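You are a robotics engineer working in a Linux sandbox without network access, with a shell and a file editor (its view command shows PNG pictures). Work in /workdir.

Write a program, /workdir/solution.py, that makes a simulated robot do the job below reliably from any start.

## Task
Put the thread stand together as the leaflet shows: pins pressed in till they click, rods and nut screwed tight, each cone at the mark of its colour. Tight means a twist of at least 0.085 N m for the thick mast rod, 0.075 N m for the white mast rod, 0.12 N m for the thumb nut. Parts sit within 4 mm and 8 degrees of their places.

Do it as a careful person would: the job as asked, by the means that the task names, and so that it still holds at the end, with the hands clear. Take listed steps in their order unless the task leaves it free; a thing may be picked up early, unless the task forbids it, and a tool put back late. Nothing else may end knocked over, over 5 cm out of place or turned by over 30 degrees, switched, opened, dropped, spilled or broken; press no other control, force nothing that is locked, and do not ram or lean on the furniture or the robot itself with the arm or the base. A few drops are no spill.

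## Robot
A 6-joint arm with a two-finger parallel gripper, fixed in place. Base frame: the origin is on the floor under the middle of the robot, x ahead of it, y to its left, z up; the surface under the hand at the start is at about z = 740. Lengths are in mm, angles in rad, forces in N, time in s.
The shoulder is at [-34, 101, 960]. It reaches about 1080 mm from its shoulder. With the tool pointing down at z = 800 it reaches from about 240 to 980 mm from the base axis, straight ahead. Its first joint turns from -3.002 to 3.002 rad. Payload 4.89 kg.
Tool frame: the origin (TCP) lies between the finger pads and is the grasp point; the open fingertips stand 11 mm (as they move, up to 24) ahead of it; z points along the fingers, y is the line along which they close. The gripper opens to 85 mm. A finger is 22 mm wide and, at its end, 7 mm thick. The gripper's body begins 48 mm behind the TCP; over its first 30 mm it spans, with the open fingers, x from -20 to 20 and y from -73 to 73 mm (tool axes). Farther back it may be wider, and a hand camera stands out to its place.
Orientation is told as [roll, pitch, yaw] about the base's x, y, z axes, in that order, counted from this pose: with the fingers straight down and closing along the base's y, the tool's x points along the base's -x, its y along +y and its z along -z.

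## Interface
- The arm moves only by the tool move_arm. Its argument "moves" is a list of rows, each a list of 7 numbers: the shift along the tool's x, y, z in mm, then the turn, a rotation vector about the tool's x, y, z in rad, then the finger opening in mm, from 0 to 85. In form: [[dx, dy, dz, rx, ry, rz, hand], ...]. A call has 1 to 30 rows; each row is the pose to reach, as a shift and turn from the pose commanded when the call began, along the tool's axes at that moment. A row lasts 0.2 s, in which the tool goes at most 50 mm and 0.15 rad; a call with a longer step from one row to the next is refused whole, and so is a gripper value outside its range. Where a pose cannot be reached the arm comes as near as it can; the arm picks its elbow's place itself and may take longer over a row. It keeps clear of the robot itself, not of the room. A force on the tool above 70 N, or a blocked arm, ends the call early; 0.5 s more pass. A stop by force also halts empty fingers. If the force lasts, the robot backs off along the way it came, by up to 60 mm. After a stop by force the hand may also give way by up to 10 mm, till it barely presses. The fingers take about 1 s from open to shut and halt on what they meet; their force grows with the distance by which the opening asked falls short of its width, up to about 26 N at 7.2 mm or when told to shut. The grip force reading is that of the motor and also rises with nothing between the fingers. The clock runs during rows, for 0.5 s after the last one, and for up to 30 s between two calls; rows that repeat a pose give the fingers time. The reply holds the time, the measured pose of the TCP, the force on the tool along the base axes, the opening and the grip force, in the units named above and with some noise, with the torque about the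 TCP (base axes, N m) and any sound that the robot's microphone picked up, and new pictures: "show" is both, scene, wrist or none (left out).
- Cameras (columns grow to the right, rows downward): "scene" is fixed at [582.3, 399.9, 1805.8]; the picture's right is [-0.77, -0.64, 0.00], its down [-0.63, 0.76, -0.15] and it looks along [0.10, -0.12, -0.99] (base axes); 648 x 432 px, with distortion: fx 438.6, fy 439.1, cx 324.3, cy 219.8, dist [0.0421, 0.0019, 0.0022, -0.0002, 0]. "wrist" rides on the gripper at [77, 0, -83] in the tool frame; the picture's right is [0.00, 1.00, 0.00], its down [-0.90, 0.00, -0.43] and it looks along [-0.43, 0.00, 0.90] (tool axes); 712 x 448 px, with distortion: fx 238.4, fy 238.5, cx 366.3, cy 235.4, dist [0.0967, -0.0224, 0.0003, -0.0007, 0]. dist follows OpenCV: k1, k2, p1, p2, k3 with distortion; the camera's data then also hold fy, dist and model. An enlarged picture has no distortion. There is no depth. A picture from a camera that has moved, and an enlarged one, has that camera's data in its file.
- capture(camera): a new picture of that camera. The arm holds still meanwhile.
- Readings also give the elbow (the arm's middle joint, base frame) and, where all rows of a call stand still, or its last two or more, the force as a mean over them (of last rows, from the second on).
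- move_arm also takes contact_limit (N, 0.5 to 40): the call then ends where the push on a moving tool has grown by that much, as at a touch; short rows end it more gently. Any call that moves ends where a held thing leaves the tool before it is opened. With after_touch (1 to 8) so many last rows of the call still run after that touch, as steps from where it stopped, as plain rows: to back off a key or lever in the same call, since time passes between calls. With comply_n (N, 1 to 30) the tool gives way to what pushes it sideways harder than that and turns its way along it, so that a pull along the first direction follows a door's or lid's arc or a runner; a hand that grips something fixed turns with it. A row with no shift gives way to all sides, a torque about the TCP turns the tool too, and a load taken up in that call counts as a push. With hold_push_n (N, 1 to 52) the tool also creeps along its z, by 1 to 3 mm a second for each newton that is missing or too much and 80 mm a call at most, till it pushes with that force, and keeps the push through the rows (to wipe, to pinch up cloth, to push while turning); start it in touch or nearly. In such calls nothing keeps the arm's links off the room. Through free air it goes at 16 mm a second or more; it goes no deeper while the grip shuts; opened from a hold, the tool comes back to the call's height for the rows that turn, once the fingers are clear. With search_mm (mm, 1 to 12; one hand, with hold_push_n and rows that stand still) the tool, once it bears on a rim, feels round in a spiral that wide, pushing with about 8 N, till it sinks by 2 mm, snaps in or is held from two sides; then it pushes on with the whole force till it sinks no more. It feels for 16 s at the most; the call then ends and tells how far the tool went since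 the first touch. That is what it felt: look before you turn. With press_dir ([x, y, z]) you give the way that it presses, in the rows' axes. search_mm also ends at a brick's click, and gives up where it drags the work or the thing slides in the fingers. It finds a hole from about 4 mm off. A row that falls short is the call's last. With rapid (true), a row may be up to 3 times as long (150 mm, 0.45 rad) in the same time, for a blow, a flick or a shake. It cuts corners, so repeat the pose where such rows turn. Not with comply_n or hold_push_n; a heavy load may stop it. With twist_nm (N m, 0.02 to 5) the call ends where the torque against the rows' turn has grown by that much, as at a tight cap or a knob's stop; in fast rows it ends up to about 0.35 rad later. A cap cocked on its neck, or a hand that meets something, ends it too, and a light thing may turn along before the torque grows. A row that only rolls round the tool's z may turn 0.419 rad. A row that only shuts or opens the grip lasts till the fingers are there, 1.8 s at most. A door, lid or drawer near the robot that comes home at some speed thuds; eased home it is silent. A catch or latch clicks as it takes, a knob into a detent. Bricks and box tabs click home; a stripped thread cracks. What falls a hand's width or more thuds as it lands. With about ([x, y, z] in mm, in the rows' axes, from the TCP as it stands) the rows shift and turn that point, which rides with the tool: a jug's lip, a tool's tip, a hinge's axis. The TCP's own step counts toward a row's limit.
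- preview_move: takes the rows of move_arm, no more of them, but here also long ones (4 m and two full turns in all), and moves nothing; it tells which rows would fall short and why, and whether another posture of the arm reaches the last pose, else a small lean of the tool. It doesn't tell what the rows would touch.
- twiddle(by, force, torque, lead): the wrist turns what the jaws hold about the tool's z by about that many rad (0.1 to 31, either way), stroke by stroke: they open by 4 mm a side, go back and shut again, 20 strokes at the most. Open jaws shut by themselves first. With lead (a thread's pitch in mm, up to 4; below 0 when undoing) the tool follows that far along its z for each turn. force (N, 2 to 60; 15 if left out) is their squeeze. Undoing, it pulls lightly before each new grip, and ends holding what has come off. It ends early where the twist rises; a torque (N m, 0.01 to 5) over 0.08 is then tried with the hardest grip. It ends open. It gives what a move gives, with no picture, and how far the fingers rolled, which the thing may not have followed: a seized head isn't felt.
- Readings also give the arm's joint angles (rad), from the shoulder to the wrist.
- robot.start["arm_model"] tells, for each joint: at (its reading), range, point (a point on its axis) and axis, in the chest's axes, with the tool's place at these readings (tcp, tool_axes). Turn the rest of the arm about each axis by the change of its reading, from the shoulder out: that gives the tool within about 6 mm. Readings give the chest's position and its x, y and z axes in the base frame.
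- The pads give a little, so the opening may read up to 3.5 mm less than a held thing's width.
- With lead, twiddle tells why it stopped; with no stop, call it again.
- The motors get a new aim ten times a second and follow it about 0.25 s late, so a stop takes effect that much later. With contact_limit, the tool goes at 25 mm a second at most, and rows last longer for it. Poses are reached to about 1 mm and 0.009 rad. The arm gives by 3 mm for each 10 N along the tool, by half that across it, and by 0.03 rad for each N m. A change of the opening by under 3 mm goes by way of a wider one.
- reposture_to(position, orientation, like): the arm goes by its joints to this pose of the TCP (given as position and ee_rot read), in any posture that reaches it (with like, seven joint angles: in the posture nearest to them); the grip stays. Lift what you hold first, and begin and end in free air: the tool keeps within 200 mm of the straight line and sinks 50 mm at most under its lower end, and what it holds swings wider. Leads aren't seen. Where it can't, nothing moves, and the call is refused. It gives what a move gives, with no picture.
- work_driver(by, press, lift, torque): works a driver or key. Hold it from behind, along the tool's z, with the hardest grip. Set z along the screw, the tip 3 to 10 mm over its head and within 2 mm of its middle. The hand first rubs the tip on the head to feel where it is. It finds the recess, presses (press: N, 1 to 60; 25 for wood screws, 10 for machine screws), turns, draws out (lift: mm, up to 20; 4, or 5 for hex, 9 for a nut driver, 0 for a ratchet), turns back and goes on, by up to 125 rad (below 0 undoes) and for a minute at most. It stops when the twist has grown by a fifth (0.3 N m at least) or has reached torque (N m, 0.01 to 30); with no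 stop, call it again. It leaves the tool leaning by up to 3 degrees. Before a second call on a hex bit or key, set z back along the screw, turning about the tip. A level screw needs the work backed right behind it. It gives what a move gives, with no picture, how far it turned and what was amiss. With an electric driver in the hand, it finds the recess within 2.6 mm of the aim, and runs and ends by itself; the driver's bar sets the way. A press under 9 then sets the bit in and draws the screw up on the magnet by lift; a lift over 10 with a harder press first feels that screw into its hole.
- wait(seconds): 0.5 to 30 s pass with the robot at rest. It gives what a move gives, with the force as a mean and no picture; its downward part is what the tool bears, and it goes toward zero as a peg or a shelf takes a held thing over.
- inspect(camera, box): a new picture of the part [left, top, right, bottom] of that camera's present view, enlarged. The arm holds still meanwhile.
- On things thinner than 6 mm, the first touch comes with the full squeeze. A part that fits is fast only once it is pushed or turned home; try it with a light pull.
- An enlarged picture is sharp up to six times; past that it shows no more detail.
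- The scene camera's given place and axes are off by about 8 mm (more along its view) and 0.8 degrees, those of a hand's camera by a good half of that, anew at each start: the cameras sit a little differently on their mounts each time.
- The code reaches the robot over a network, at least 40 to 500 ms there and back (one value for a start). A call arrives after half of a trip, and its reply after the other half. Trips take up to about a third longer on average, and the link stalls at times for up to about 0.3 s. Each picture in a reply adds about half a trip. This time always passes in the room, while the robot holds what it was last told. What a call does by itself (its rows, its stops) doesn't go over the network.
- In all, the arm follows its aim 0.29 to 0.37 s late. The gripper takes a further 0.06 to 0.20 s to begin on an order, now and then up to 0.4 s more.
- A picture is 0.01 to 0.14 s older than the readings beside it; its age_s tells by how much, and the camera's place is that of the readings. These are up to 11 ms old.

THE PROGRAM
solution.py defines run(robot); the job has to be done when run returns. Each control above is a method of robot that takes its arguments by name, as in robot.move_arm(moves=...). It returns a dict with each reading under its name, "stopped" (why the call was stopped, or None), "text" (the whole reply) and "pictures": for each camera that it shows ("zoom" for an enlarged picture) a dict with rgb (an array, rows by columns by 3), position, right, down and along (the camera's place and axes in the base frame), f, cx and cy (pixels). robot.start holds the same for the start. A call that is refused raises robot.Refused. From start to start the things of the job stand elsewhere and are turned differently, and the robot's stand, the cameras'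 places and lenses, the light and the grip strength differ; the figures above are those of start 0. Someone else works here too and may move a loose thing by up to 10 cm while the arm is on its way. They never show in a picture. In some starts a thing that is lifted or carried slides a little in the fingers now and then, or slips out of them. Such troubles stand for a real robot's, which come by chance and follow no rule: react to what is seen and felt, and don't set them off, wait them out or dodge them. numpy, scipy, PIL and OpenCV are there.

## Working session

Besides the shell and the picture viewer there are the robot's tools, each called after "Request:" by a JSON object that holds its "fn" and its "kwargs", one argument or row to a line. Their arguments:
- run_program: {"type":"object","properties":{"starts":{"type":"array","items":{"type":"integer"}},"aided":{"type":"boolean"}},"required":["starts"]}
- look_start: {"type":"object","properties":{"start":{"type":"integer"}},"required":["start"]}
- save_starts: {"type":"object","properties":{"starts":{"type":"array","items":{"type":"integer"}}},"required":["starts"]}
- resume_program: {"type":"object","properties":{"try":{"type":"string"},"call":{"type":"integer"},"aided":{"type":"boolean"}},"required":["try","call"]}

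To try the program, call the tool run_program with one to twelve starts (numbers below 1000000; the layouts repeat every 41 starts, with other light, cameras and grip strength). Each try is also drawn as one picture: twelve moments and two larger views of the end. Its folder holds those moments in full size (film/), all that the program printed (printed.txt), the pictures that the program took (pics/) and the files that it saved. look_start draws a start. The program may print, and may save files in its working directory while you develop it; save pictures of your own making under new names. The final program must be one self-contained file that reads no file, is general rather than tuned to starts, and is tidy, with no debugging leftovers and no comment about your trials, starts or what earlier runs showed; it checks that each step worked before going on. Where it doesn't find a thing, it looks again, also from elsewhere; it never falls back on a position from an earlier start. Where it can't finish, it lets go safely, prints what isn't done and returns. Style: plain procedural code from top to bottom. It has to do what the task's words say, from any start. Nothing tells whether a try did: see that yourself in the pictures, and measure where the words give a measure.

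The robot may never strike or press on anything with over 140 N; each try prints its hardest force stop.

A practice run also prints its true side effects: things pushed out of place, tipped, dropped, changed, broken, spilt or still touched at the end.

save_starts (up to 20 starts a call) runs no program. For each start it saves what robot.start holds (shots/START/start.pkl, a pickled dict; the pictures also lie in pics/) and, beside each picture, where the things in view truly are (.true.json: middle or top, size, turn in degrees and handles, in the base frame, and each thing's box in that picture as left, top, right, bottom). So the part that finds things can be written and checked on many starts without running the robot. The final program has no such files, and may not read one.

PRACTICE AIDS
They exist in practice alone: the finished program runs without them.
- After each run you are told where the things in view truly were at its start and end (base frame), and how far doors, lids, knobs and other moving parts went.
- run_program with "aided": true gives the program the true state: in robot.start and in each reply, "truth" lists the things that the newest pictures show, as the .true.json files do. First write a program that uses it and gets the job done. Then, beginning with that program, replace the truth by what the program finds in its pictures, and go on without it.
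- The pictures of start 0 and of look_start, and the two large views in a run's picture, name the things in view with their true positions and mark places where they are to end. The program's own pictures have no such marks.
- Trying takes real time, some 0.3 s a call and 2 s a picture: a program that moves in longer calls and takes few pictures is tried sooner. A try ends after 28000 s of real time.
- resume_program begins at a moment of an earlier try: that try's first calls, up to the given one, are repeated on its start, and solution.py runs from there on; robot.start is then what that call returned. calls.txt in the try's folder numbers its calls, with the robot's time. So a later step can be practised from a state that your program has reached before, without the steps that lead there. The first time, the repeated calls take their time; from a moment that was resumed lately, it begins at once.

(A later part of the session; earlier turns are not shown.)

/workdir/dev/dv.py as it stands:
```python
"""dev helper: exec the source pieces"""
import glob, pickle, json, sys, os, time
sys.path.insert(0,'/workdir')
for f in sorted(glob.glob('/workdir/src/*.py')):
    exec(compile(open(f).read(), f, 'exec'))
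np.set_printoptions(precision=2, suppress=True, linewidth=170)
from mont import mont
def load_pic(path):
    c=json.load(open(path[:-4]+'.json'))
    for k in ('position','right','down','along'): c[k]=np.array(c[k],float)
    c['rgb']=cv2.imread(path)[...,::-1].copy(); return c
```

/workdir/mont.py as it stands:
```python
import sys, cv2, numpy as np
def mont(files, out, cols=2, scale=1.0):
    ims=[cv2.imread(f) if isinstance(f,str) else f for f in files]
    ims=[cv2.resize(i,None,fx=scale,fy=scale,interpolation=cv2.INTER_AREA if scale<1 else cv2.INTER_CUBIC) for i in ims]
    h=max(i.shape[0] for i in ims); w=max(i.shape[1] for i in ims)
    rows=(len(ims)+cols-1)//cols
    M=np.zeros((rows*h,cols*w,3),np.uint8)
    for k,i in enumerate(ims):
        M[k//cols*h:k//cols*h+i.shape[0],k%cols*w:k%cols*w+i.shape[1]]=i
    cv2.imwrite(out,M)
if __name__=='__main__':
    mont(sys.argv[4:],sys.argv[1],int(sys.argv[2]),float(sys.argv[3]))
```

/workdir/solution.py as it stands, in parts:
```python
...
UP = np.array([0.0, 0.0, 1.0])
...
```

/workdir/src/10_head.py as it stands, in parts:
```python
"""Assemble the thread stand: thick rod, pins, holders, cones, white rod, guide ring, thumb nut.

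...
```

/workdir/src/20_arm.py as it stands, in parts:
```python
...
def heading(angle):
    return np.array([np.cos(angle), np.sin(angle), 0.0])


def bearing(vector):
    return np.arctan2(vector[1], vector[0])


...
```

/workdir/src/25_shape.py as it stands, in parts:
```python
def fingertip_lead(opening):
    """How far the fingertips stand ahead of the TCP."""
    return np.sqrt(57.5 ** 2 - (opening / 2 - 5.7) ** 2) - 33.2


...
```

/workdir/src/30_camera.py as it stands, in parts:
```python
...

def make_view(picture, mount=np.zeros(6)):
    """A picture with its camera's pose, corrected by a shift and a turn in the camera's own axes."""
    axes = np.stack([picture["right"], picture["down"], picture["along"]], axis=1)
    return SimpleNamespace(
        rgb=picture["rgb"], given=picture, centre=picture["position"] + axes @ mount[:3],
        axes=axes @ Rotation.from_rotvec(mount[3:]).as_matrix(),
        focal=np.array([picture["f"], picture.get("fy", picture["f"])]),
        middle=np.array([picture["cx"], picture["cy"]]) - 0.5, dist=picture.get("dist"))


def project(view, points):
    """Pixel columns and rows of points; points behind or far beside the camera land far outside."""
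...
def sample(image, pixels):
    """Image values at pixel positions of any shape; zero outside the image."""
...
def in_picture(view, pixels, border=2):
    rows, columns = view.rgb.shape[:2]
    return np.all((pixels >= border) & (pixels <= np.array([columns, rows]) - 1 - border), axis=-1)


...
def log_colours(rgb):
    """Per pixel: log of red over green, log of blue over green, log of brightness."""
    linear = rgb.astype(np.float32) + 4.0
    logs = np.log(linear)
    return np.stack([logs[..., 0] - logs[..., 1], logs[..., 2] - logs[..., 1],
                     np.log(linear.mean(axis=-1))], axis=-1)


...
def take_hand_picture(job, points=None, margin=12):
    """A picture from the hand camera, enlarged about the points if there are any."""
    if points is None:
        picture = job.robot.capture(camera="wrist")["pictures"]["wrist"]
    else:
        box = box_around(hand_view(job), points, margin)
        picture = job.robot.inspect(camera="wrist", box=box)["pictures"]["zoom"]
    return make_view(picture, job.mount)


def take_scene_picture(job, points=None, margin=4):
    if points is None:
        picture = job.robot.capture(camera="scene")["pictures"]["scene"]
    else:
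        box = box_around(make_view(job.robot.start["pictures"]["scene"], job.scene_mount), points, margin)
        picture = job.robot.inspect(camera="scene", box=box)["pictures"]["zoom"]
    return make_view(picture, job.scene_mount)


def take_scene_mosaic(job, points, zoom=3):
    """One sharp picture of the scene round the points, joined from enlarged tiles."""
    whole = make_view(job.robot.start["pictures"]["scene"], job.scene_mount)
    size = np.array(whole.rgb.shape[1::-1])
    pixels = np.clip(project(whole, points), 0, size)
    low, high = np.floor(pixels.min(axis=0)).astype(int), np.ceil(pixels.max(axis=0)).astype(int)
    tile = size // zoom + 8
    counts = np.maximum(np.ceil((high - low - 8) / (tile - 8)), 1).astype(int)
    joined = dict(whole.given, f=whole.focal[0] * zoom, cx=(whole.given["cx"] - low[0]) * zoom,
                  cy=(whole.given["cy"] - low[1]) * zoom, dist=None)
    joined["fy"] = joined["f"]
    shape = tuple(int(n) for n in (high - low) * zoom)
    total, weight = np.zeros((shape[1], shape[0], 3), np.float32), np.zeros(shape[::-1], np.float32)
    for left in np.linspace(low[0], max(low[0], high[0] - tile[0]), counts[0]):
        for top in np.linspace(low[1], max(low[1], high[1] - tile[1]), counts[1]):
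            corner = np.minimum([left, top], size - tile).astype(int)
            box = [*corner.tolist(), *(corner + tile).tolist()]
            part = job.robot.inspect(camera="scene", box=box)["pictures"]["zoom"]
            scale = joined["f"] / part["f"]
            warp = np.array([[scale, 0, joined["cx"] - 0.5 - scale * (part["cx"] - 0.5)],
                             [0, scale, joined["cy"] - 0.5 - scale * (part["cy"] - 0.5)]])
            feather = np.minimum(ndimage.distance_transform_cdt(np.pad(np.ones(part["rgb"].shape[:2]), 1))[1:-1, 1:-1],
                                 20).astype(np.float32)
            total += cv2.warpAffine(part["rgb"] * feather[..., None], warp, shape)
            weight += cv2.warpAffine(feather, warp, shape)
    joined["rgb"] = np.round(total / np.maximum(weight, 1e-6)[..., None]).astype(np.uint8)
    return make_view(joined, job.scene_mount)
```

View /workdir/tmp/a.png

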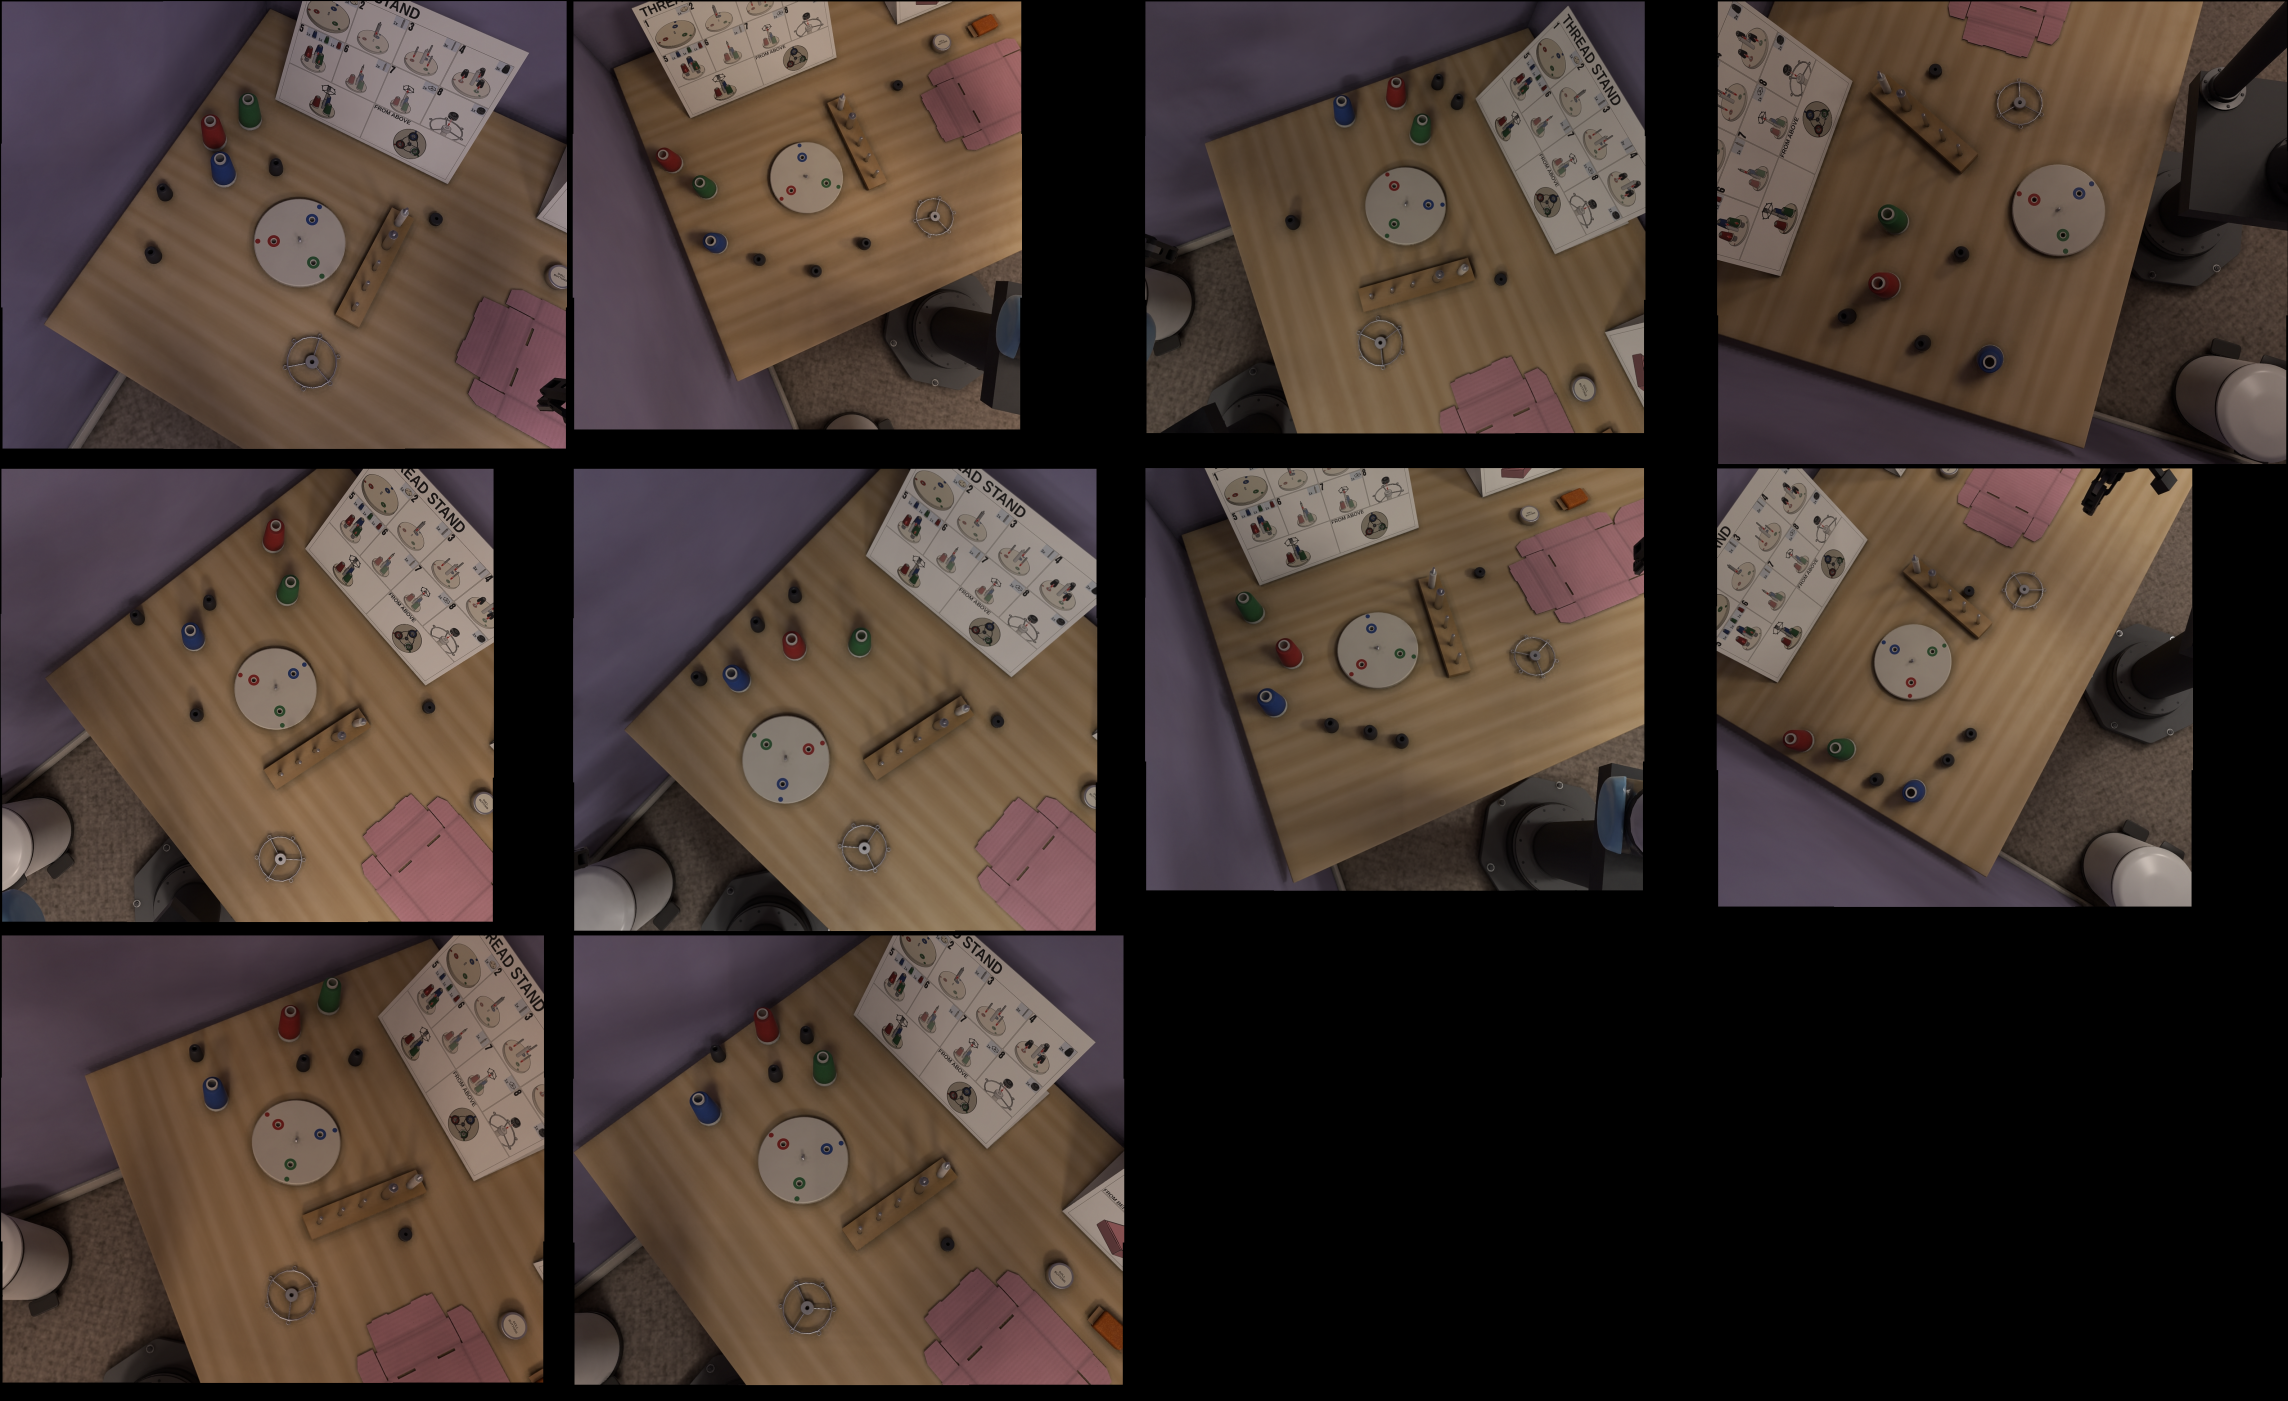

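View /workdir/tmp/b.png

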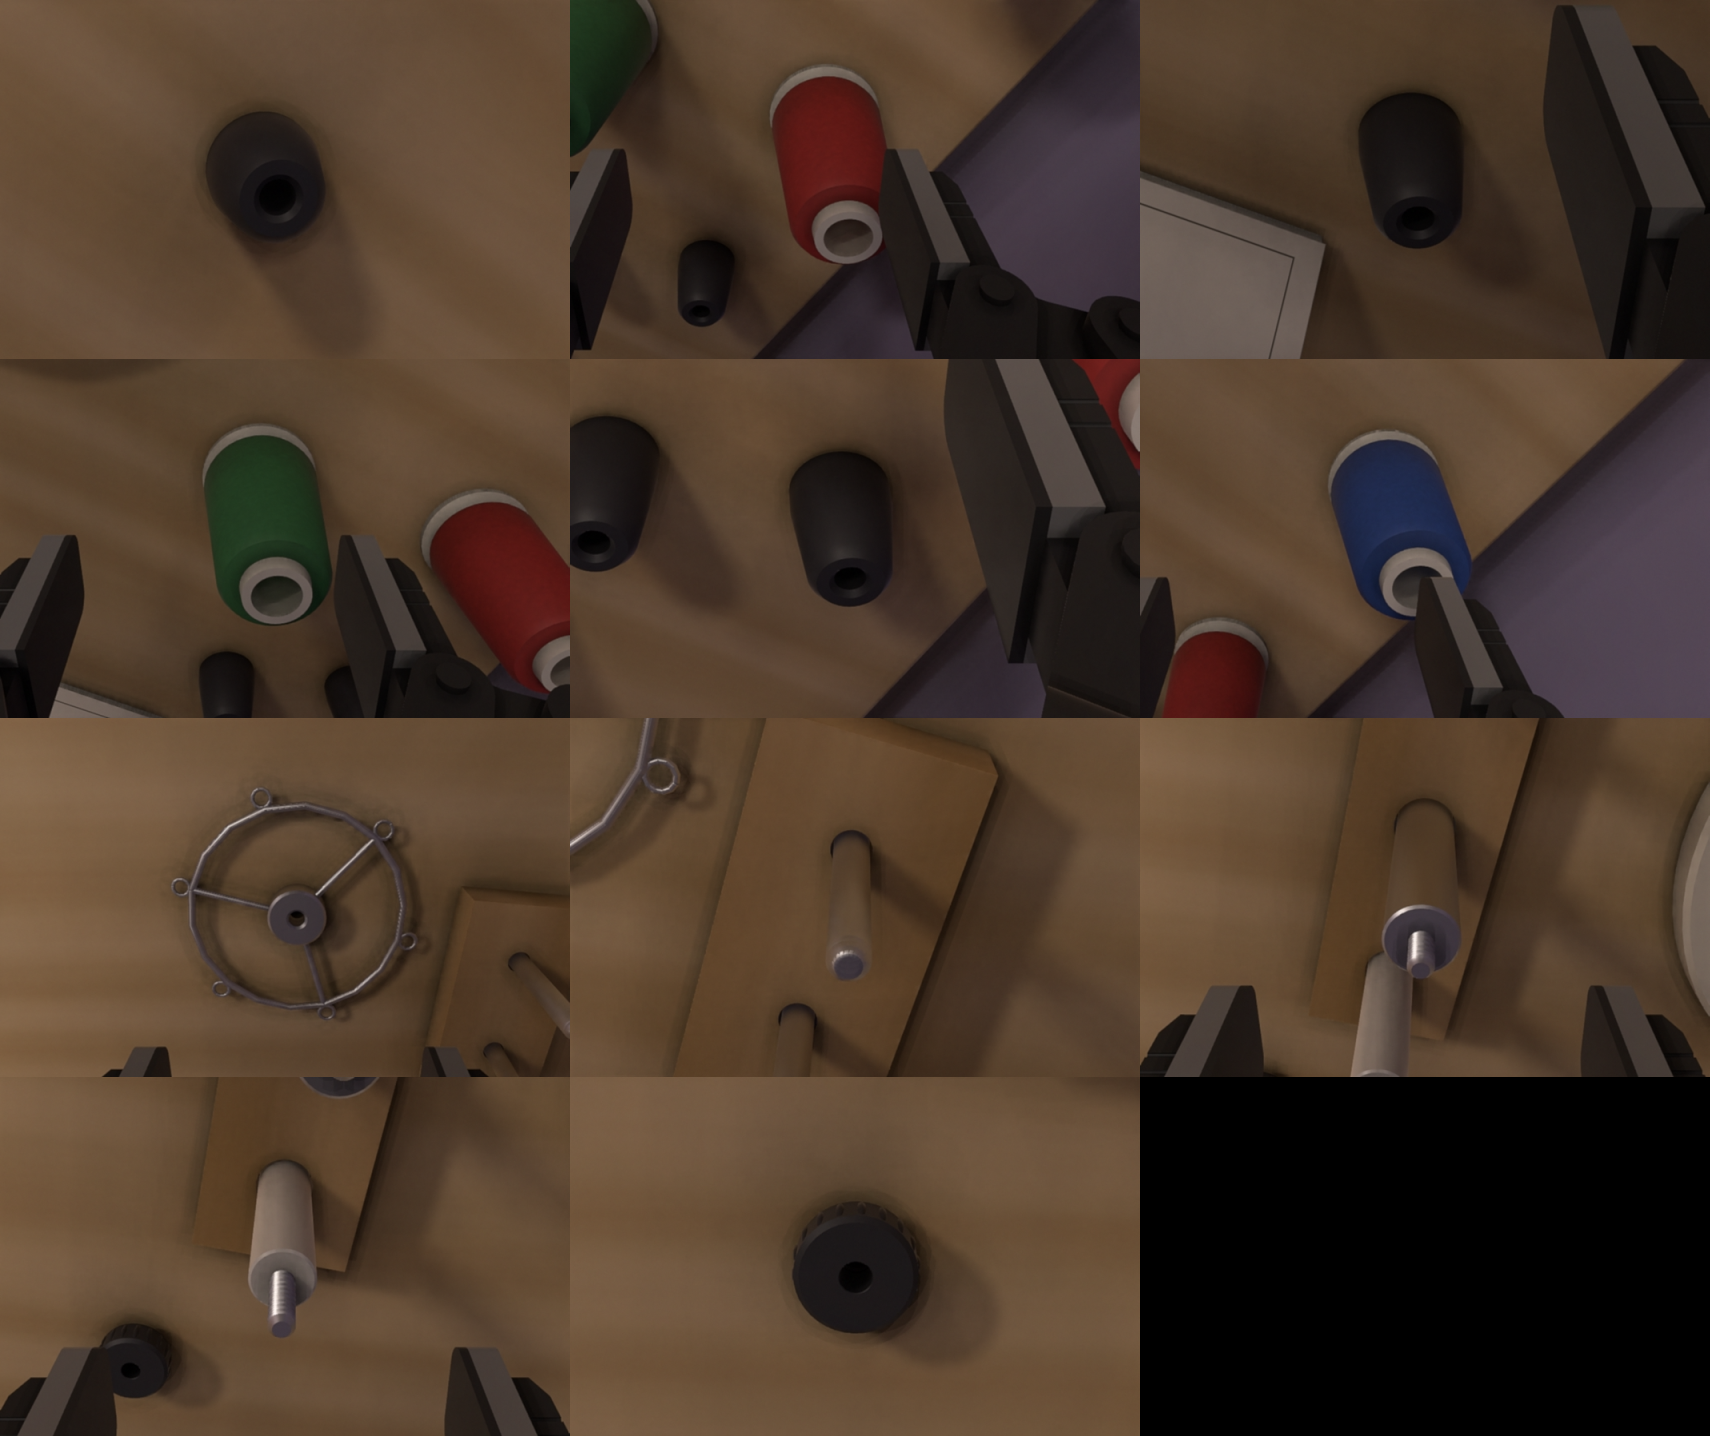

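```bash
cd /workdir && cat > src/35_things.py <<'EOF'
# ---------------------------------------------------------------- things and their outlines

COLOURS = ("red", "green", "blue")
SOCKET_RADIUS, DOT_RADIUS, BASE_HEIGHT = 52.0, 84.0, 16.0
RACK_HOLES = [(-100.0, "pin"), (-55.0, "pin"), (-10.0, "pin"), (45.0, "thick rod"), (100.0, "white rod")]
RACK_FLOOR = 5.0
THIRDS = np.arange(3) * 2 * np.pi / 3


def make_shape(slices, rims, lines=(), bulk=(), stretch=0.0):
    """A turned shape. Slices are [bottom, top, bottom radius, top radius]; rims are level circles
    [x, y, height, radius]; lines are straight edges; bulk is further room that the thing takes."""
    return SimpleNamespace(slices=np.array(slices, float), rims=rims, lines=lines, stretch=stretch,
                           bulk=np.array([*slices, *bulk], float), height=max(row[1] for row in slices))


BASE_MARKS = [(*(distance * heading(angle))[:2], BASE_HEIGHT, radius) for angle in THIRDS
              for distance, radius in ((SOCKET_RADIUS, 12.6), (DOT_RADIUS, 5.0))]
SHAPES = {
    "base": make_shape([[0, 16, 92, 92], [16, 28, 3, 3]], [(0, 0, 14, 92), *BASE_MARKS]),
    "rack": make_shape([[0, 20, 25, 25]], [], stretch=110.0, lines=[
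        [(-125, side, 18), (125, side, 18)] for side in (-25, 25)] + [
        [(end, -25, 18), (end, 25, 18)] for end in (-125, 125)]),
    "pin": make_shape([[0, 70, 4, 4]], [(0, 0, 0.5, 4), (0, 0, 69, 4), (0, 0, 70, 3)]),
    "thick rod": make_shape([[0, 85, 9, 9], [85, 97, 3, 3]], [(0, 0, 0.5, 9), (0, 0, 84.5, 9), (0, 0, 97, 2.5)]),
    "white rod": make_shape([[0, 75, 8, 8], [75, 96, 3, 3]], [(0, 0, 0.5, 8), (0, 0, 74.5, 8), (0, 0, 96, 2.5)]),
    "holder": make_shape([[0, 12, 16, 16], [12, 36, 16, 11]], [(0, 0, 0.5, 16), (0, 0, 36, 11), (0, 0, 34, 4.5)]),
    "cone": make_shape([[0, 4, 25, 25], [4, 74, 24, 20], [74, 85, 12.5, 12.5]],
                       [(0, 0, 0, 25), (0, 0, 4, 24), (0, 0, 74, 20), (0, 0, 85, 12.5), (0, 0, 85, 8.5)]),
    "ring": make_shape([[0, 12, 13, 13]], [(0, 0, 12, 13), (0, 0, 12, 4), (0, 0, 6, 39.7), (0, 0, 6, 42.3)],
                       lines=[[distance * heading(angle) + side * heading(angle + np.pi / 2) + 6 * UP
                               for distance in (15, 38)] for angle in THIRDS for side in (-1.2, 1.2)],
                       bulk=[[4, 8, 48.5, 48.5]]),
    "nut": make_shape([[0, 16, 13, 13]], [(0, 0, 0.5, 13), (0, 0, 16, 13), (0, 0, 16, 3.5)]),
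}


def turned(yaw):
    return Rotation.from_rotvec(yaw * UP).as_matrix()


def make_thing(kind, foot, axes=np.eye(3), colour=None):
    """A thing stands on its foot and points along the last of its axes."""
    return SimpleNamespace(kind=kind, shape=SHAPES[kind], colour=colour, foot=np.array(foot, float),
                           axes=np.array(axes), name=f"{colour} {kind}" if colour else kind, place="loose")


def point_on(thing, height):
    return thing.foot + height * thing.axes[:, 2]


def gaps_to(thing, points, slices):
    """Distances from the points to these slices of a thing; below zero inside."""
    local = (points - thing.foot) @ thing.axes
    spread = np.hypot(np.maximum(np.abs(local[..., 0]) - thing.shape.stretch, 0), local[..., 1])
    gaps = np.inf
    for bottom, top, bottom_radius, top_radius in slices:
        beside = spread - np.interp(local[..., 2], (bottom, top), (bottom_radius, top_radius))
        beyond = np.maximum(bottom - local[..., 2], local[..., 2] - top)
        gaps = np.minimum(gaps, np.hypot(np.maximum(beside, 0), np.maximum(beyond, 0))
                          + np.minimum(np.maximum(beside, beyond), 0))
    return gaps


def circle_outline(rim, spacing):
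    x, y, height, radius = rim
    angles = np.linspace(0, 2 * np.pi, int(np.clip(2 * np.pi * radius / spacing, 16, 72)), endpoint=False)
    c, s = np.cos(angles), np.sin(angles)
    return np.column_stack([x + radius * c, y + radius * s, np.full_like(c, height), -s, c, 0 * c])


def outline_of(thing, view, spacing=2.0):
    """Rows of a point and a tangent, in the base frame, along the thing's edges as the camera sees them."""
    eye = (view.centre - thing.foot) @ thing.axes
    lines = list(thing.shape.lines)
    for bottom, top, bottom_radius, top_radius in thing.shape.slices:
        level = bottom_radius + (top_radius - bottom_radius) * (eye[2] - bottom) / (top - bottom)
        if not thing.shape.stretch and abs(level) < 0.95 * np.hypot(*eye[:2]):
            for side in (-1, 1):
                way = heading(bearing(eye) + side * np.arccos(level / np.hypot(*eye[:2])))
                lines.append([bottom_radius * way + bottom * UP, top_radius * way + top * UP])
    rows = [circle_outline(rim, spacing) for rim in thing.shape.rims]
    for start, end in np.array(lines, float).reshape(-1, 2, 3):
        seen = np.linalg.norm(np.cross(end - start, eye - start)) / np.linalg.norm(eye - start)
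        count = int(np.clip(seen / spacing, 1, 40))
        points = start + np.outer((np.arange(count) + 0.5) / count, end - start)
        rows.append(np.hstack([points, np.tile((end - start) / np.linalg.norm(end - start), (count, 1))]))
    rows = np.vstack(rows)
    return np.hstack([thing.foot + rows[:, :3] @ thing.axes.T, rows[:, 3:] @ thing.axes.T])


def visible_part(outline, view, things):
    """The outline's rows that are in the picture and hidden neither by the things nor by the fingers."""
    outline = outline[in_picture(view, project(view, outline[:, :3]), 4)]
    sight = view.centre - outline[:, :3]
    sight /= np.linalg.norm(sight, axis=1)[:, None]
    rays = outline[:, None, :3] + sight[:, None] * np.geomspace(1.5, 170, 50)[:, None]
    hidden = np.zeros(len(outline), bool)
    for thing in things:
        if len(outline) and np.linalg.norm(thing.foot - outline[0, :3]) < 350:
            hidden |= (gaps_to(thing, rays, thing.shape.slices) < -0.35).any(axis=1)
    if view.hand is not None:
        tcp, axes, opening = view.hand
        x, y, z = np.moveaxis((rays - tcp) @ axes, -1, 0)
        out, back = np.abs(y) - opening / 2, fingertip_lead(opening) - z
        hidden |= (((np.abs(x) < 12) & (out > -0.5) & (out < 9) & (back > -1))
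                   | ((np.abs(x) < 20) & (out > -2) & (out < 34) & (back > 32) & (out < back - 18))
                   | ((np.abs(x) < 22) & (np.abs(y) < 70) & (z < -48))).any(axis=1)
    return outline[~hidden]


def edge_map(view, blur):
    """Per pixel, the colour gradients' structure tensor, scaled so that a faint edge gives about one."""
    if blur not in view.edges:
        logs = log_colours(cv2.GaussianBlur(view.rgb.astype(np.float32), (0, 0), blur) + 8)
        logs *= np.float32([1.3, 1.3, 1.0]) * blur / 0.014
        across, down = (cv2.Sobel(logs, cv2.CV_32F, *order, scale=0.125) for order in ((1, 0), (0, 1)))
        view.edges[blur] = np.stack([(a * b).sum(axis=-1) for a, b in
                                     ((across, across), (across, down), (down, down))], axis=-1)
    return view.edges[blur]


def edge_strength(edges, pixels, normals):
    """How much the colour changes along the normals at these pixels, less its change across them."""
    xx, xy, yy = np.moveaxis(sample(edges, pixels), -1, 0)
    nx, ny = normals[..., 0], normals[..., 1]
    along = xx * nx * nx + 2 * xy * nx * ny + yy * ny * ny
    return np.sqrt(np.maximum(along - 2 * (xx + yy - along), 0))


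def displaced(outline, pivot, motion):
    turn = Rotation.from_rotvec(motion[3:]).as_matrix()
    return np.hstack([pivot + (outline[:, :3] - pivot) @ turn.T + motion[:3], outline[:, 3:] @ turn.T])


def outline_in_picture(view, outline):
    pixels = project(view, outline[:, :3])
    tangents = project(view, outline[:, :3] + 0.2 * outline[:, 3:]) - pixels
    return pixels, tangents[:, ::-1] * [1, -1] / (np.linalg.norm(tangents, axis=1)[:, None] + 1e-9)


def fit_outline(view, outline, pivot, freedoms):
    """Move an outline onto the picture's edges. Each freedom is a shift and a turn about the pivot, as
    large as it may be. Returns the motion found and the share of the outline that lies on an edge."""
    if len(outline) < 10:
        return np.zeros(6), 0.0
    freedoms = np.array(freedoms, float)
    pixel = np.median(np.linalg.norm(outline[:, :3] - view.centre, axis=1)) / view.focal[0]
    grain = float(np.clip(np.round(view.focal[0] / view.native_focal * 0.3, 1), 0.8, 1.6))
    reach = np.linalg.norm(freedoms[:2, :3], axis=1)
    coarse = max(grain, 0.5 * np.round(max(0.5, reach.max() / 40) / pixel / 0.5))
    steps = [np.linspace(-1, 1, 2 * int(np.ceil(size / (coarse * pixel))) + 1) for size in reach]
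    trials = np.stack(np.meshgrid(*steps), axis=-1).reshape(-1, 2)
    few = outline[::-(-len(outline) // 120)]
    pixels = project(view, few[:, :3] + (trials @ freedoms[:2, :3])[:, None])
    strength = edge_strength(edge_map(view, coarse), pixels, outline_in_picture(view, few)[1])
    amounts = np.zeros(len(freedoms))
    amounts[:2] = trials[np.argmax((strength / (strength + 1.5)).mean(axis=1) - 0.02 * (trials ** 2).sum(axis=1))]
    tolerance = max(0.45 / pixel, grain)
    for span in (4.0, 2.5, 1.5, 1.5):
        pixels, normals = outline_in_picture(view, displaced(outline, pivot, amounts @ freedoms))
        offsets = np.linspace(-span, span, 25) * tolerance
        strength = edge_strength(edge_map(view, grain), pixels[:, None] + offsets[:, None] * normals[:, None],
                                 normals[:, None])
        left, middle, right = strength[:, :-2], strength[:, 1:-1], strength[:, 2:]
        merit = middle / (middle + 1.5) * ((middle > left) & (middle >= right))
        best = np.argmax(merit * np.exp(-(offsets[1:-1] / span / tolerance) ** 2), axis=1)
        left, middle, right, merit = (a[np.arange(len(best)), best] for a in (left, middle, right, merit))
        found = offsets[best + 1] + (offsets[1] - offsets[0]) * np.clip(
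            (right - left) / (4 * middle - 2 * left - 2 * right + 1e-9), -0.5, 0.5)
        for _ in range(3):
            def misses(values):
                moved = project(view, displaced(outline, pivot, values @ freedoms)[:, :3])
                return (np.sum((moved - pixels) * normals, axis=1) - found) / tolerance
            miss = misses(amounts)
            slopes = np.column_stack([(misses(amounts + 1e-3 * unit) - miss) / 1e-3 for unit in np.eye(len(amounts))])
            weights = merit / (1 + (2 * miss / span) ** 2) ** 2
            amounts -= np.linalg.solve(slopes.T @ (weights[:, None] * slopes) + 2 * np.eye(len(amounts)),
                                       slopes.T @ (weights * miss) + 2 * amounts)
    return amounts @ freedoms, float(np.mean((np.abs(misses(amounts)) < 1) * np.clip(merit / 0.5, 0, 1)))


def level_freedoms(reach, turn=0.0):
    return [[reach, 0, 0, 0, 0, 0], [0, reach, 0, 0, 0, 0], [0, 0, 0, 0, 0, turn]]


def fit_things(view, things, freedoms, others=(), pivot=None):
    """Move things as one body onto their edges in the picture. Returns the share of edges found."""
    pivot = things[0].foot.copy() if pivot is None else pivot
    outline = visible_part(np.vstack([outline_of(thing, view) for thing in things]), view, [*things, *others])
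    motion, quality = fit_outline(view, outline, pivot, freedoms)
    turn = Rotation.from_rotvec(motion[3:]).as_matrix()
    for thing in things:
        thing.foot, thing.axes = pivot + turn @ (thing.foot - pivot) + motion[:3], turn @ thing.axes
    return quality


EOF
python3 - <<'EOF'
s=open('/workdir/src/30_camera.py').read()
s=s.replace('''def make_view(picture, mount=np.zeros(6)):
    """A picture with its camera's pose, corrected by a shift and a turn in the camera's own axes."""''','''def make_view(picture, mount=np.zeros(6), whole=None, hand=None):
    """A picture with its camera's pose, corrected by a shift and a turn in the camera's own axes.
    An enlarged picture is told its whole picture, and one from the hand where the fingers are."""''')
s=s.replace('''dist=picture.get("dist"))''','''dist=picture.get("dist"),
        native_focal=(whole or picture)["f"], hand=hand, edges={})''')
s=s.replace('''    return make_view(picture, job.mount)
''','''    return make_view(picture, job.mount, job.hand_picture, (job.tcp, job.axes, job.width))
''')
s=s.replace('''    return make_view(picture, job.scene_mount)
''','''    return make_view(picture, job.scene_mount, job.robot.start["pictures"]["scene"])
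''')
s=s.replace('''    return make_view(joined, job.scene_mount)
''','''    return make_view(joined, job.scene_mount, whole.given)
''')
open('/workdir/src/30_camera.py','w').write(s)
EOF
cat >> dev/dv.py <<'EOF'
def draw(view, things, others=(), scale=1, colour=(0,255,255), im=None, box=None):
    if im is None: im=cv2.resize(np.clip((view.rgb[...,::-1]/255.)**0.75*290,0,255).astype(np.uint8),None,fx=scale,fy=scale,interpolation=cv2.INTER_CUBIC)
    for t in things:
        o=visible_part(outline_of(t,view),view,[*things,*others])
        for u,v in (project(view,o[:,:3])+0.5)*scale-0.5: cv2.circle(im,(int(round(u)),int(round(v))),0 if scale==1 else 1,colour,-1)
    return im
def crop(im,view,thing,scale=1,size=(420,420)):
    c=(project(view,point_on(thing,thing.shape.height/2))+0.5)*scale
    return cv2.getRectSubPix(im,size,(float(c[0]),float(c[1])))
KIND={'thread stand base':'base','cone holder':'holder','thread guide ring':'ring','spool pin':'pin','thick mast rod':'thick rod','white mast rod':'white rod','thumb nut':'nut','pin block':'rack'}
def true_things(truth):
    out=[]
    for t in truth:
        k=KIND.get(t['name'],'cone' if t['name'].endswith('thread cone') else None)
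        if k is None: continue
        yaw=np.radians(t['yaw']+{'base':210,'rack':90}.get(k,0))
        out.append(make_thing(k,[*t['centre'][:2],t['foot_top_z'][0]],turned(yaw),t['name'].split()[0] if k=='cone' else None))
    return out
EOF
cat > dev/t_cal.py <<'EOF'
exec(open('/workdir/dev/dv.py').read())
ds=pickle.load(open('tmp/ds.pkl','rb'))
mounts={}
for s,d in sorted(ds.items()):
    base=[t for t in true_things(d['truth']) if t.kind=='base'][0]; B0=base.foot.copy()
    whole={'f':238}
    obs=[]; t0=time.time(); qs=[]
    for p in d['cal']:
        v=make_view(p,np.zeros(6),whole)
        b=make_thing('base',base.foot,base.axes)
        q=fit_things(v,[b],level_freedoms(14,0.05)); qs.append(q)
        for m in BASE_MARKS:
            o=circle_outline(m,1.0); o=np.hstack([b.foot+o[:,:3]@b.axes.T,o[:,3:]@b.axes.T]); c=b.foot+b.axes@m[:3]
            mo,q=fit_outline(v,visible_part(o,v,[]),c,level_freedoms(4))
            if q>0.8: obs.append((p,np.array(m[:3]),project(v,c+mo[:3])))
    def res(x):
        out=[]
        for p,m,uv in obs:
            v=make_view(p,x[:6]); P=x[6:9]+turned(x[9])@m
            out+=list((project(v,P)-uv)/v.focal*np.linalg.norm(P-v.centre))
        return np.array(out)
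    r=least_squares(res,[0]*6+[*base.foot,bearing(base.axes[:,0])],loss='soft_l1',f_scale=0.2)
    sd=np.sqrt(np.diag(np.linalg.inv(r.jac.T@r.jac)))*0.15
    print(s,len(obs),np.round(qs,2),'mount',r.x[:3],np.degrees(r.x[3:6]),'base',r.x[6:9]-B0,'rms',np.round(np.sqrt(np.mean(res(r.x)**2)),2),'sd',sd[[0,1,2,8]],round(time.time()-t0,1))
    mounts[s]=r.x
pickle.dump(mounts,open('tmp/mounts.pkl','wb'))
EOF
python3 dev/t_cal.py
```

```text
0 29 [0.32 0.32 0.25 0.26 0.15 0.28] mount [ 6.21 -2.59  8.17] [0.17 0.06 0.38] base [0.33 0.38 0.29] rms 0.1 sd [0.32 0.26 0.22 0.18] 1.0
1 2 [0.29 0.29 0.37 0.32 0.33] mount [ 0.28  0.56 -0.23] [ 1.43  2.88 -2.28] base [-0.27 -0.36 -1.72] rms 0.0 sd [3043330.17        nan        nan        nan] 0.6
2 8 [0.36 0.3  0.31 0.34 0.37] mount [ 2.28  6.35 -3.15] [ 0.19 -0.5   0.07] base [-0.4   1.12  0.83] rms 0.08 sd [0.6  0.86 0.29 0.38] 0.6
3 17 [0.56 0.46 0.51 0.64 0.5  0.49] mount [-2.2  -0.84 -1.45] [-0.2  -0.03 -0.34] base [ 0.17 -0.15 -0.17] rms 0.08 sd [0.33 0.33 0.22 0.22] 0.8
5 8 [0.28 0.33 0.4  0.31 0.33] mount [ 3.47 -1.46 -5.43] [-0.45 -0.63  0.29] base [ 0.77 -0.47  0.71] rms 0.09 sd [1.27 0.58 0.45 0.38] 0.7
6 3 [0.25 0.22 0.29 0.22 0.2 ] mount [-0.96  0.16 -2.74] [ 0.61 -0.3   3.06] base [-1.31 -4.07 -1.92] rms 0.0 sd [        nan 13163322.81         nan         nan] 0.6
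7 14 [0.38 0.35 0.37 0.38 0.38] mount [ 2.21  2.83 -2.42] [ 0.14 -0.05 -0.32] base [ 0.06  0.56 -0.35] rms 0.07 sd [0.47 0.32 0.23 0.21] 0.7
8 15 [0.5  0.48 0.47 0.51 0.54] mount [-3.35  2.71 -0.58] [ 0.19  0.67 -0.16] base [ 0.73 -0.18 -0.38] rms 0.07 sd [0.43 0.35 0.23 0.23] 0.6
12 15 [0.36 0.41 0.85 0.37 0.27] mount [ 1.88 -5.99 -6.57] [ 0.05  0.16 -0.42] base [-0.79  0.49 -0.08] rms 0.17 sd [0.53 0.36 0.29 0.26] 0.7
13 14 [0.29 0.27 0.25 0.27 0.31] mount [-2.39  3.9  -4.72] [-0.42 -0.35  0.29] base [ 1.06 -0.01  0.21] rms 0.09 sd [0.44 0.36 0.24 0.22] 0.7
17 13 [0.36 0.37 0.48 0.38 0.33] mount [-0.11 -0.27 -4.69] [ 0.34 -0.35  0.35] base [ 1.22 -0.94  0.09] rms 0.09 sd [0.48 0.41 0.27 0.26] 0.7
19 16 [0.84 0.82 0.84 0.83 0.78] mount [3.52 0.35 0.38] [ 0.11  0.37 -0.1 ] base [-0.6  -0.61 -0.37] rms 0.12 sd [0.43 0.38 0.25 0.23] 0.7/workdir/dev/t_cal.py:23: RuntimeWarning: invalid value encountered in sqrt
  sd=np.sqrt(np.diag(np.linalg.inv(r.jac.T@r.jac)))*0.15
```

```bash
cd /workdir && cat > dev/t_ov.py <<'EOF'
exec(open('/workdir/dev/dv.py').read())
ds=pickle.load(open('tmp/ds.pkl','rb')); M=pickle.load(open('tmp/mounts.pkl','rb'))
ims=[]
for s,i in ((0,1),(7,1)):
    x=M[s]; v=make_view(ds[s]['cal'][i],x[:6],{'f':238}); b=make_thing('base',x[6:9],turned(x[9]))
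    ims.append(draw(v,[b],scale=2)[100:800,250:1200])
mont(ims,'tmp/a.png',2)
EOF
python3 dev/t_ov.py
```

```text
(no output)
```

View /workdir/tmp/a.png

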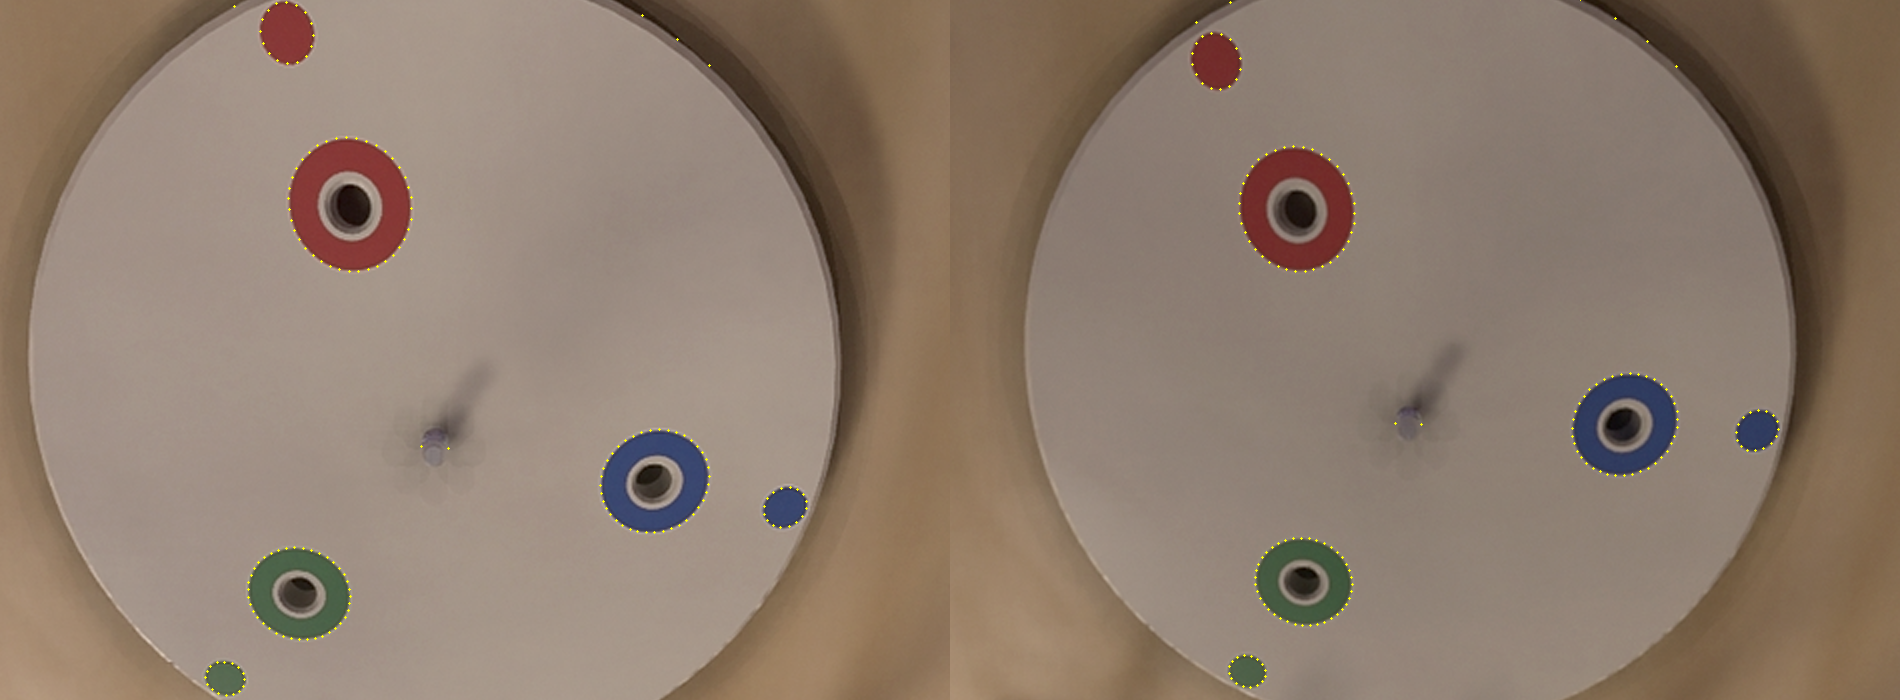

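```bash
cd /workdir && sed -i 's/if q>0.8/if q>0.3/' dev/t_cal.py && python3 dev/t_cal.py | cut -c1-150 && cat > dev/t_prof.py <<'EOF'
exec(open('/workdir/dev/dv.py').read())
ds=pickle.load(open('tmp/ds.pkl','rb')); M=pickle.load(open('tmp/mounts.pkl','rb'))
# vote map in (r,h): mean edge strength along circles
def votes(pairs,rs,hs,centre=(0,0)):
    acc=np.zeros((len(hs),len(rs))); 
    ang=np.linspace(0,2*np.pi,48,endpoint=False); c,s=np.cos(ang),np.sin(ang)
    for v,t in pairs:
        R,H=np.meshgrid(rs,hs)
        L=np.stack([centre[0]+R[...,None]*c,centre[1]+R[...,None]*s,H[...,None]+0*c],-1)
        P=t.foot+L@t.axes.T; T=np.stack([-s,c,0*c],-1)@t.axes.T
        px=project(v,P); tg=project(v,P+0.2*T)-px; n=tg[...,::-1]*[1,-1]/np.linalg.norm(tg,axis=-1,keepdims=True)
        e=edge_strength(edge_map(v,0.9),px,n); acc+=(e/(e+4)).mean(-1)
    return acc/len(pairs)
def peaks(acc,rs,hs,n=6):
    m=(acc==ndimage.maximum_filter(acc,5)); i,j=np.nonzero(m); o=np.argsort(-acc[i,j])[:n]
    return [(round(float(hs[i[k]]),2),round(float(rs[j[k]]),2),round(float(acc[i[k],j[k]]),2)) for k in o]
if __name__=='__main__':
    pairs=[(make_view(p,M[s][:6],{'f':238}),make_thing('base',M[s][6:9],turned(M[s][9]))) for s in (0,3,7,8,13,19) for p in ds[s]['cal']]
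    hs=np.arange(-2,19,0.25)
    for c,rs in (((0,0),np.arange(85,95,0.2)),((52,0),np.arange(3,15,0.1)),((84,0),np.arange(3,7,0.1))):
        print(c,peaks(votes(pairs,rs,hs,c),rs,hs))
    rs=np.arange(1,5,0.1); hs=np.arange(14,32,0.25); print(peaks(votes(pairs,rs,hs),rs,hs))
EOF
python3 dev/t_prof.py
```

```text
0 35 [0.32 0.32 0.25 0.26 0.15 0.28] mount [ 6.3  -2.39  8.08] [0.21 0.02 0.48] base [0.35 0.38 0.3 ] rms 0.13 sd [0.28 0.24 0.18 0.16] 1.0
1 30 [0.29 0.29 0.37 0.32 0.33] mount [ 1.52  3.81 -4.13] [ 0.28  0.25 -0.75] base [-0.6   1.32  0.55] rms 0.5 sd [0.74 0.45 0.33 0.3 ] 0.8
2 30 [0.36 0.3  0.31 0.34 0.37] mount [ 1.48  5.86 -3.51] [ 0.14 -0.19 -0.18] base [-0.58  1.18  0.77] rms 0.44 sd [0.52 0.39 0.29 0.24] 0.7
3 36 [0.56 0.46 0.51 0.64 0.5  0.49] mount [-2.67 -1.05 -1.47] [-0.23  0.11 -0.51] base [ 0.14 -0.13 -0.01] rms 0.32 sd [0.29 0.31 0.24 0.23] 0.9
5 30 [0.28 0.33 0.4  0.31 0.33] mount [ 1.95 -1.71 -5.38] [-0.48 -0.21 -0.13] base [ 0.76 -0.22  0.83] rms 0.45 sd [0.46 0.45 0.27 0.24] 0.8
6 27 [0.25 0.22 0.29 0.22 0.2 ] mount [-6.11 -3.14 -7.93] [-0.13  1.08 -1.05] base [-0.38  0.17 -1.87] rms 0.48 sd [0.65 0.4  0.31 0.26] 0.8
7 30 [0.38 0.35 0.37 0.38 0.38] mount [ 2.63  2.41 -2.31] [ 0.07 -0.17 -0.26] base [ 0.07  0.52 -0.26] rms 0.36 sd [0.44 0.32 0.23 0.2 ] 0.8
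8 30 [0.5  0.48 0.47 0.51 0.54] mount [-3.72  1.9  -0.81] [ 0.02  0.74 -0.1 ] base [ 0.71 -0.18 -0.15] rms 0.26 sd [0.43 0.37 0.27 0.23] 0.7
12 30 [0.36 0.41 0.85 0.37 0.27] mount [ 2.62 -6.06 -6.67] [ 0.02 -0.   -0.33] base [-0.61  0.52  0.15] rms 0.35 sd [0.63 0.43 0.31 0.29] 0.8
13 30 [0.29 0.27 0.25 0.27 0.31] mount [-2.18  3.89 -4.79] [-0.41 -0.38  0.22] base [ 1.08 -0.02  0.39] rms 0.43 sd [0.46 0.39 0.28 0.26] 0.8
17 30 [0.36 0.37 0.48 0.38 0.33] mount [ 0.   -0.73 -4.92] [ 0.27 -0.37  0.31] base [ 1.2  -0.86  0.08] rms 0.37 sd [0.49 0.39 0.26 0.25] 0.7
19 30 [0.84 0.82 0.84 0.83 0.78] mount [3.86 0.1  0.24] [ 0.07  0.26 -0.01] base [-0.59 -0.64 -0.2 ] rms 0.18 sd [0.38 0.32 0.21 0.18] 0.7
(0, 0) [(13.75, 92.0, 0.73), (16.5, 90.2, 0.56), (15.25, 94.8, 0.19), (3.5, 87.8, 0.04), (5.0, 85.4, 0.04), (5.75, 85.6, 0.04)]
(52, 0) [(15.75, 12.2, 0.87), (15.75, 6.8, 0.87), (14.5, 4.1, 0.81), (8.0, 3.5, 0.56), (9.0, 9.7, 0.33), (9.25, 9.3, 0.33)]
(84, 0) [(15.75, 4.9, 0.86), (-0.25, 3.0, 0.08), (0.5, 6.9, 0.07)]
[(27.75, 1.9, 0.5), (16.0, 3.0, 0.32), (23.0, 3.2, 0.29), (19.25, 1.0, 0.17)]
```

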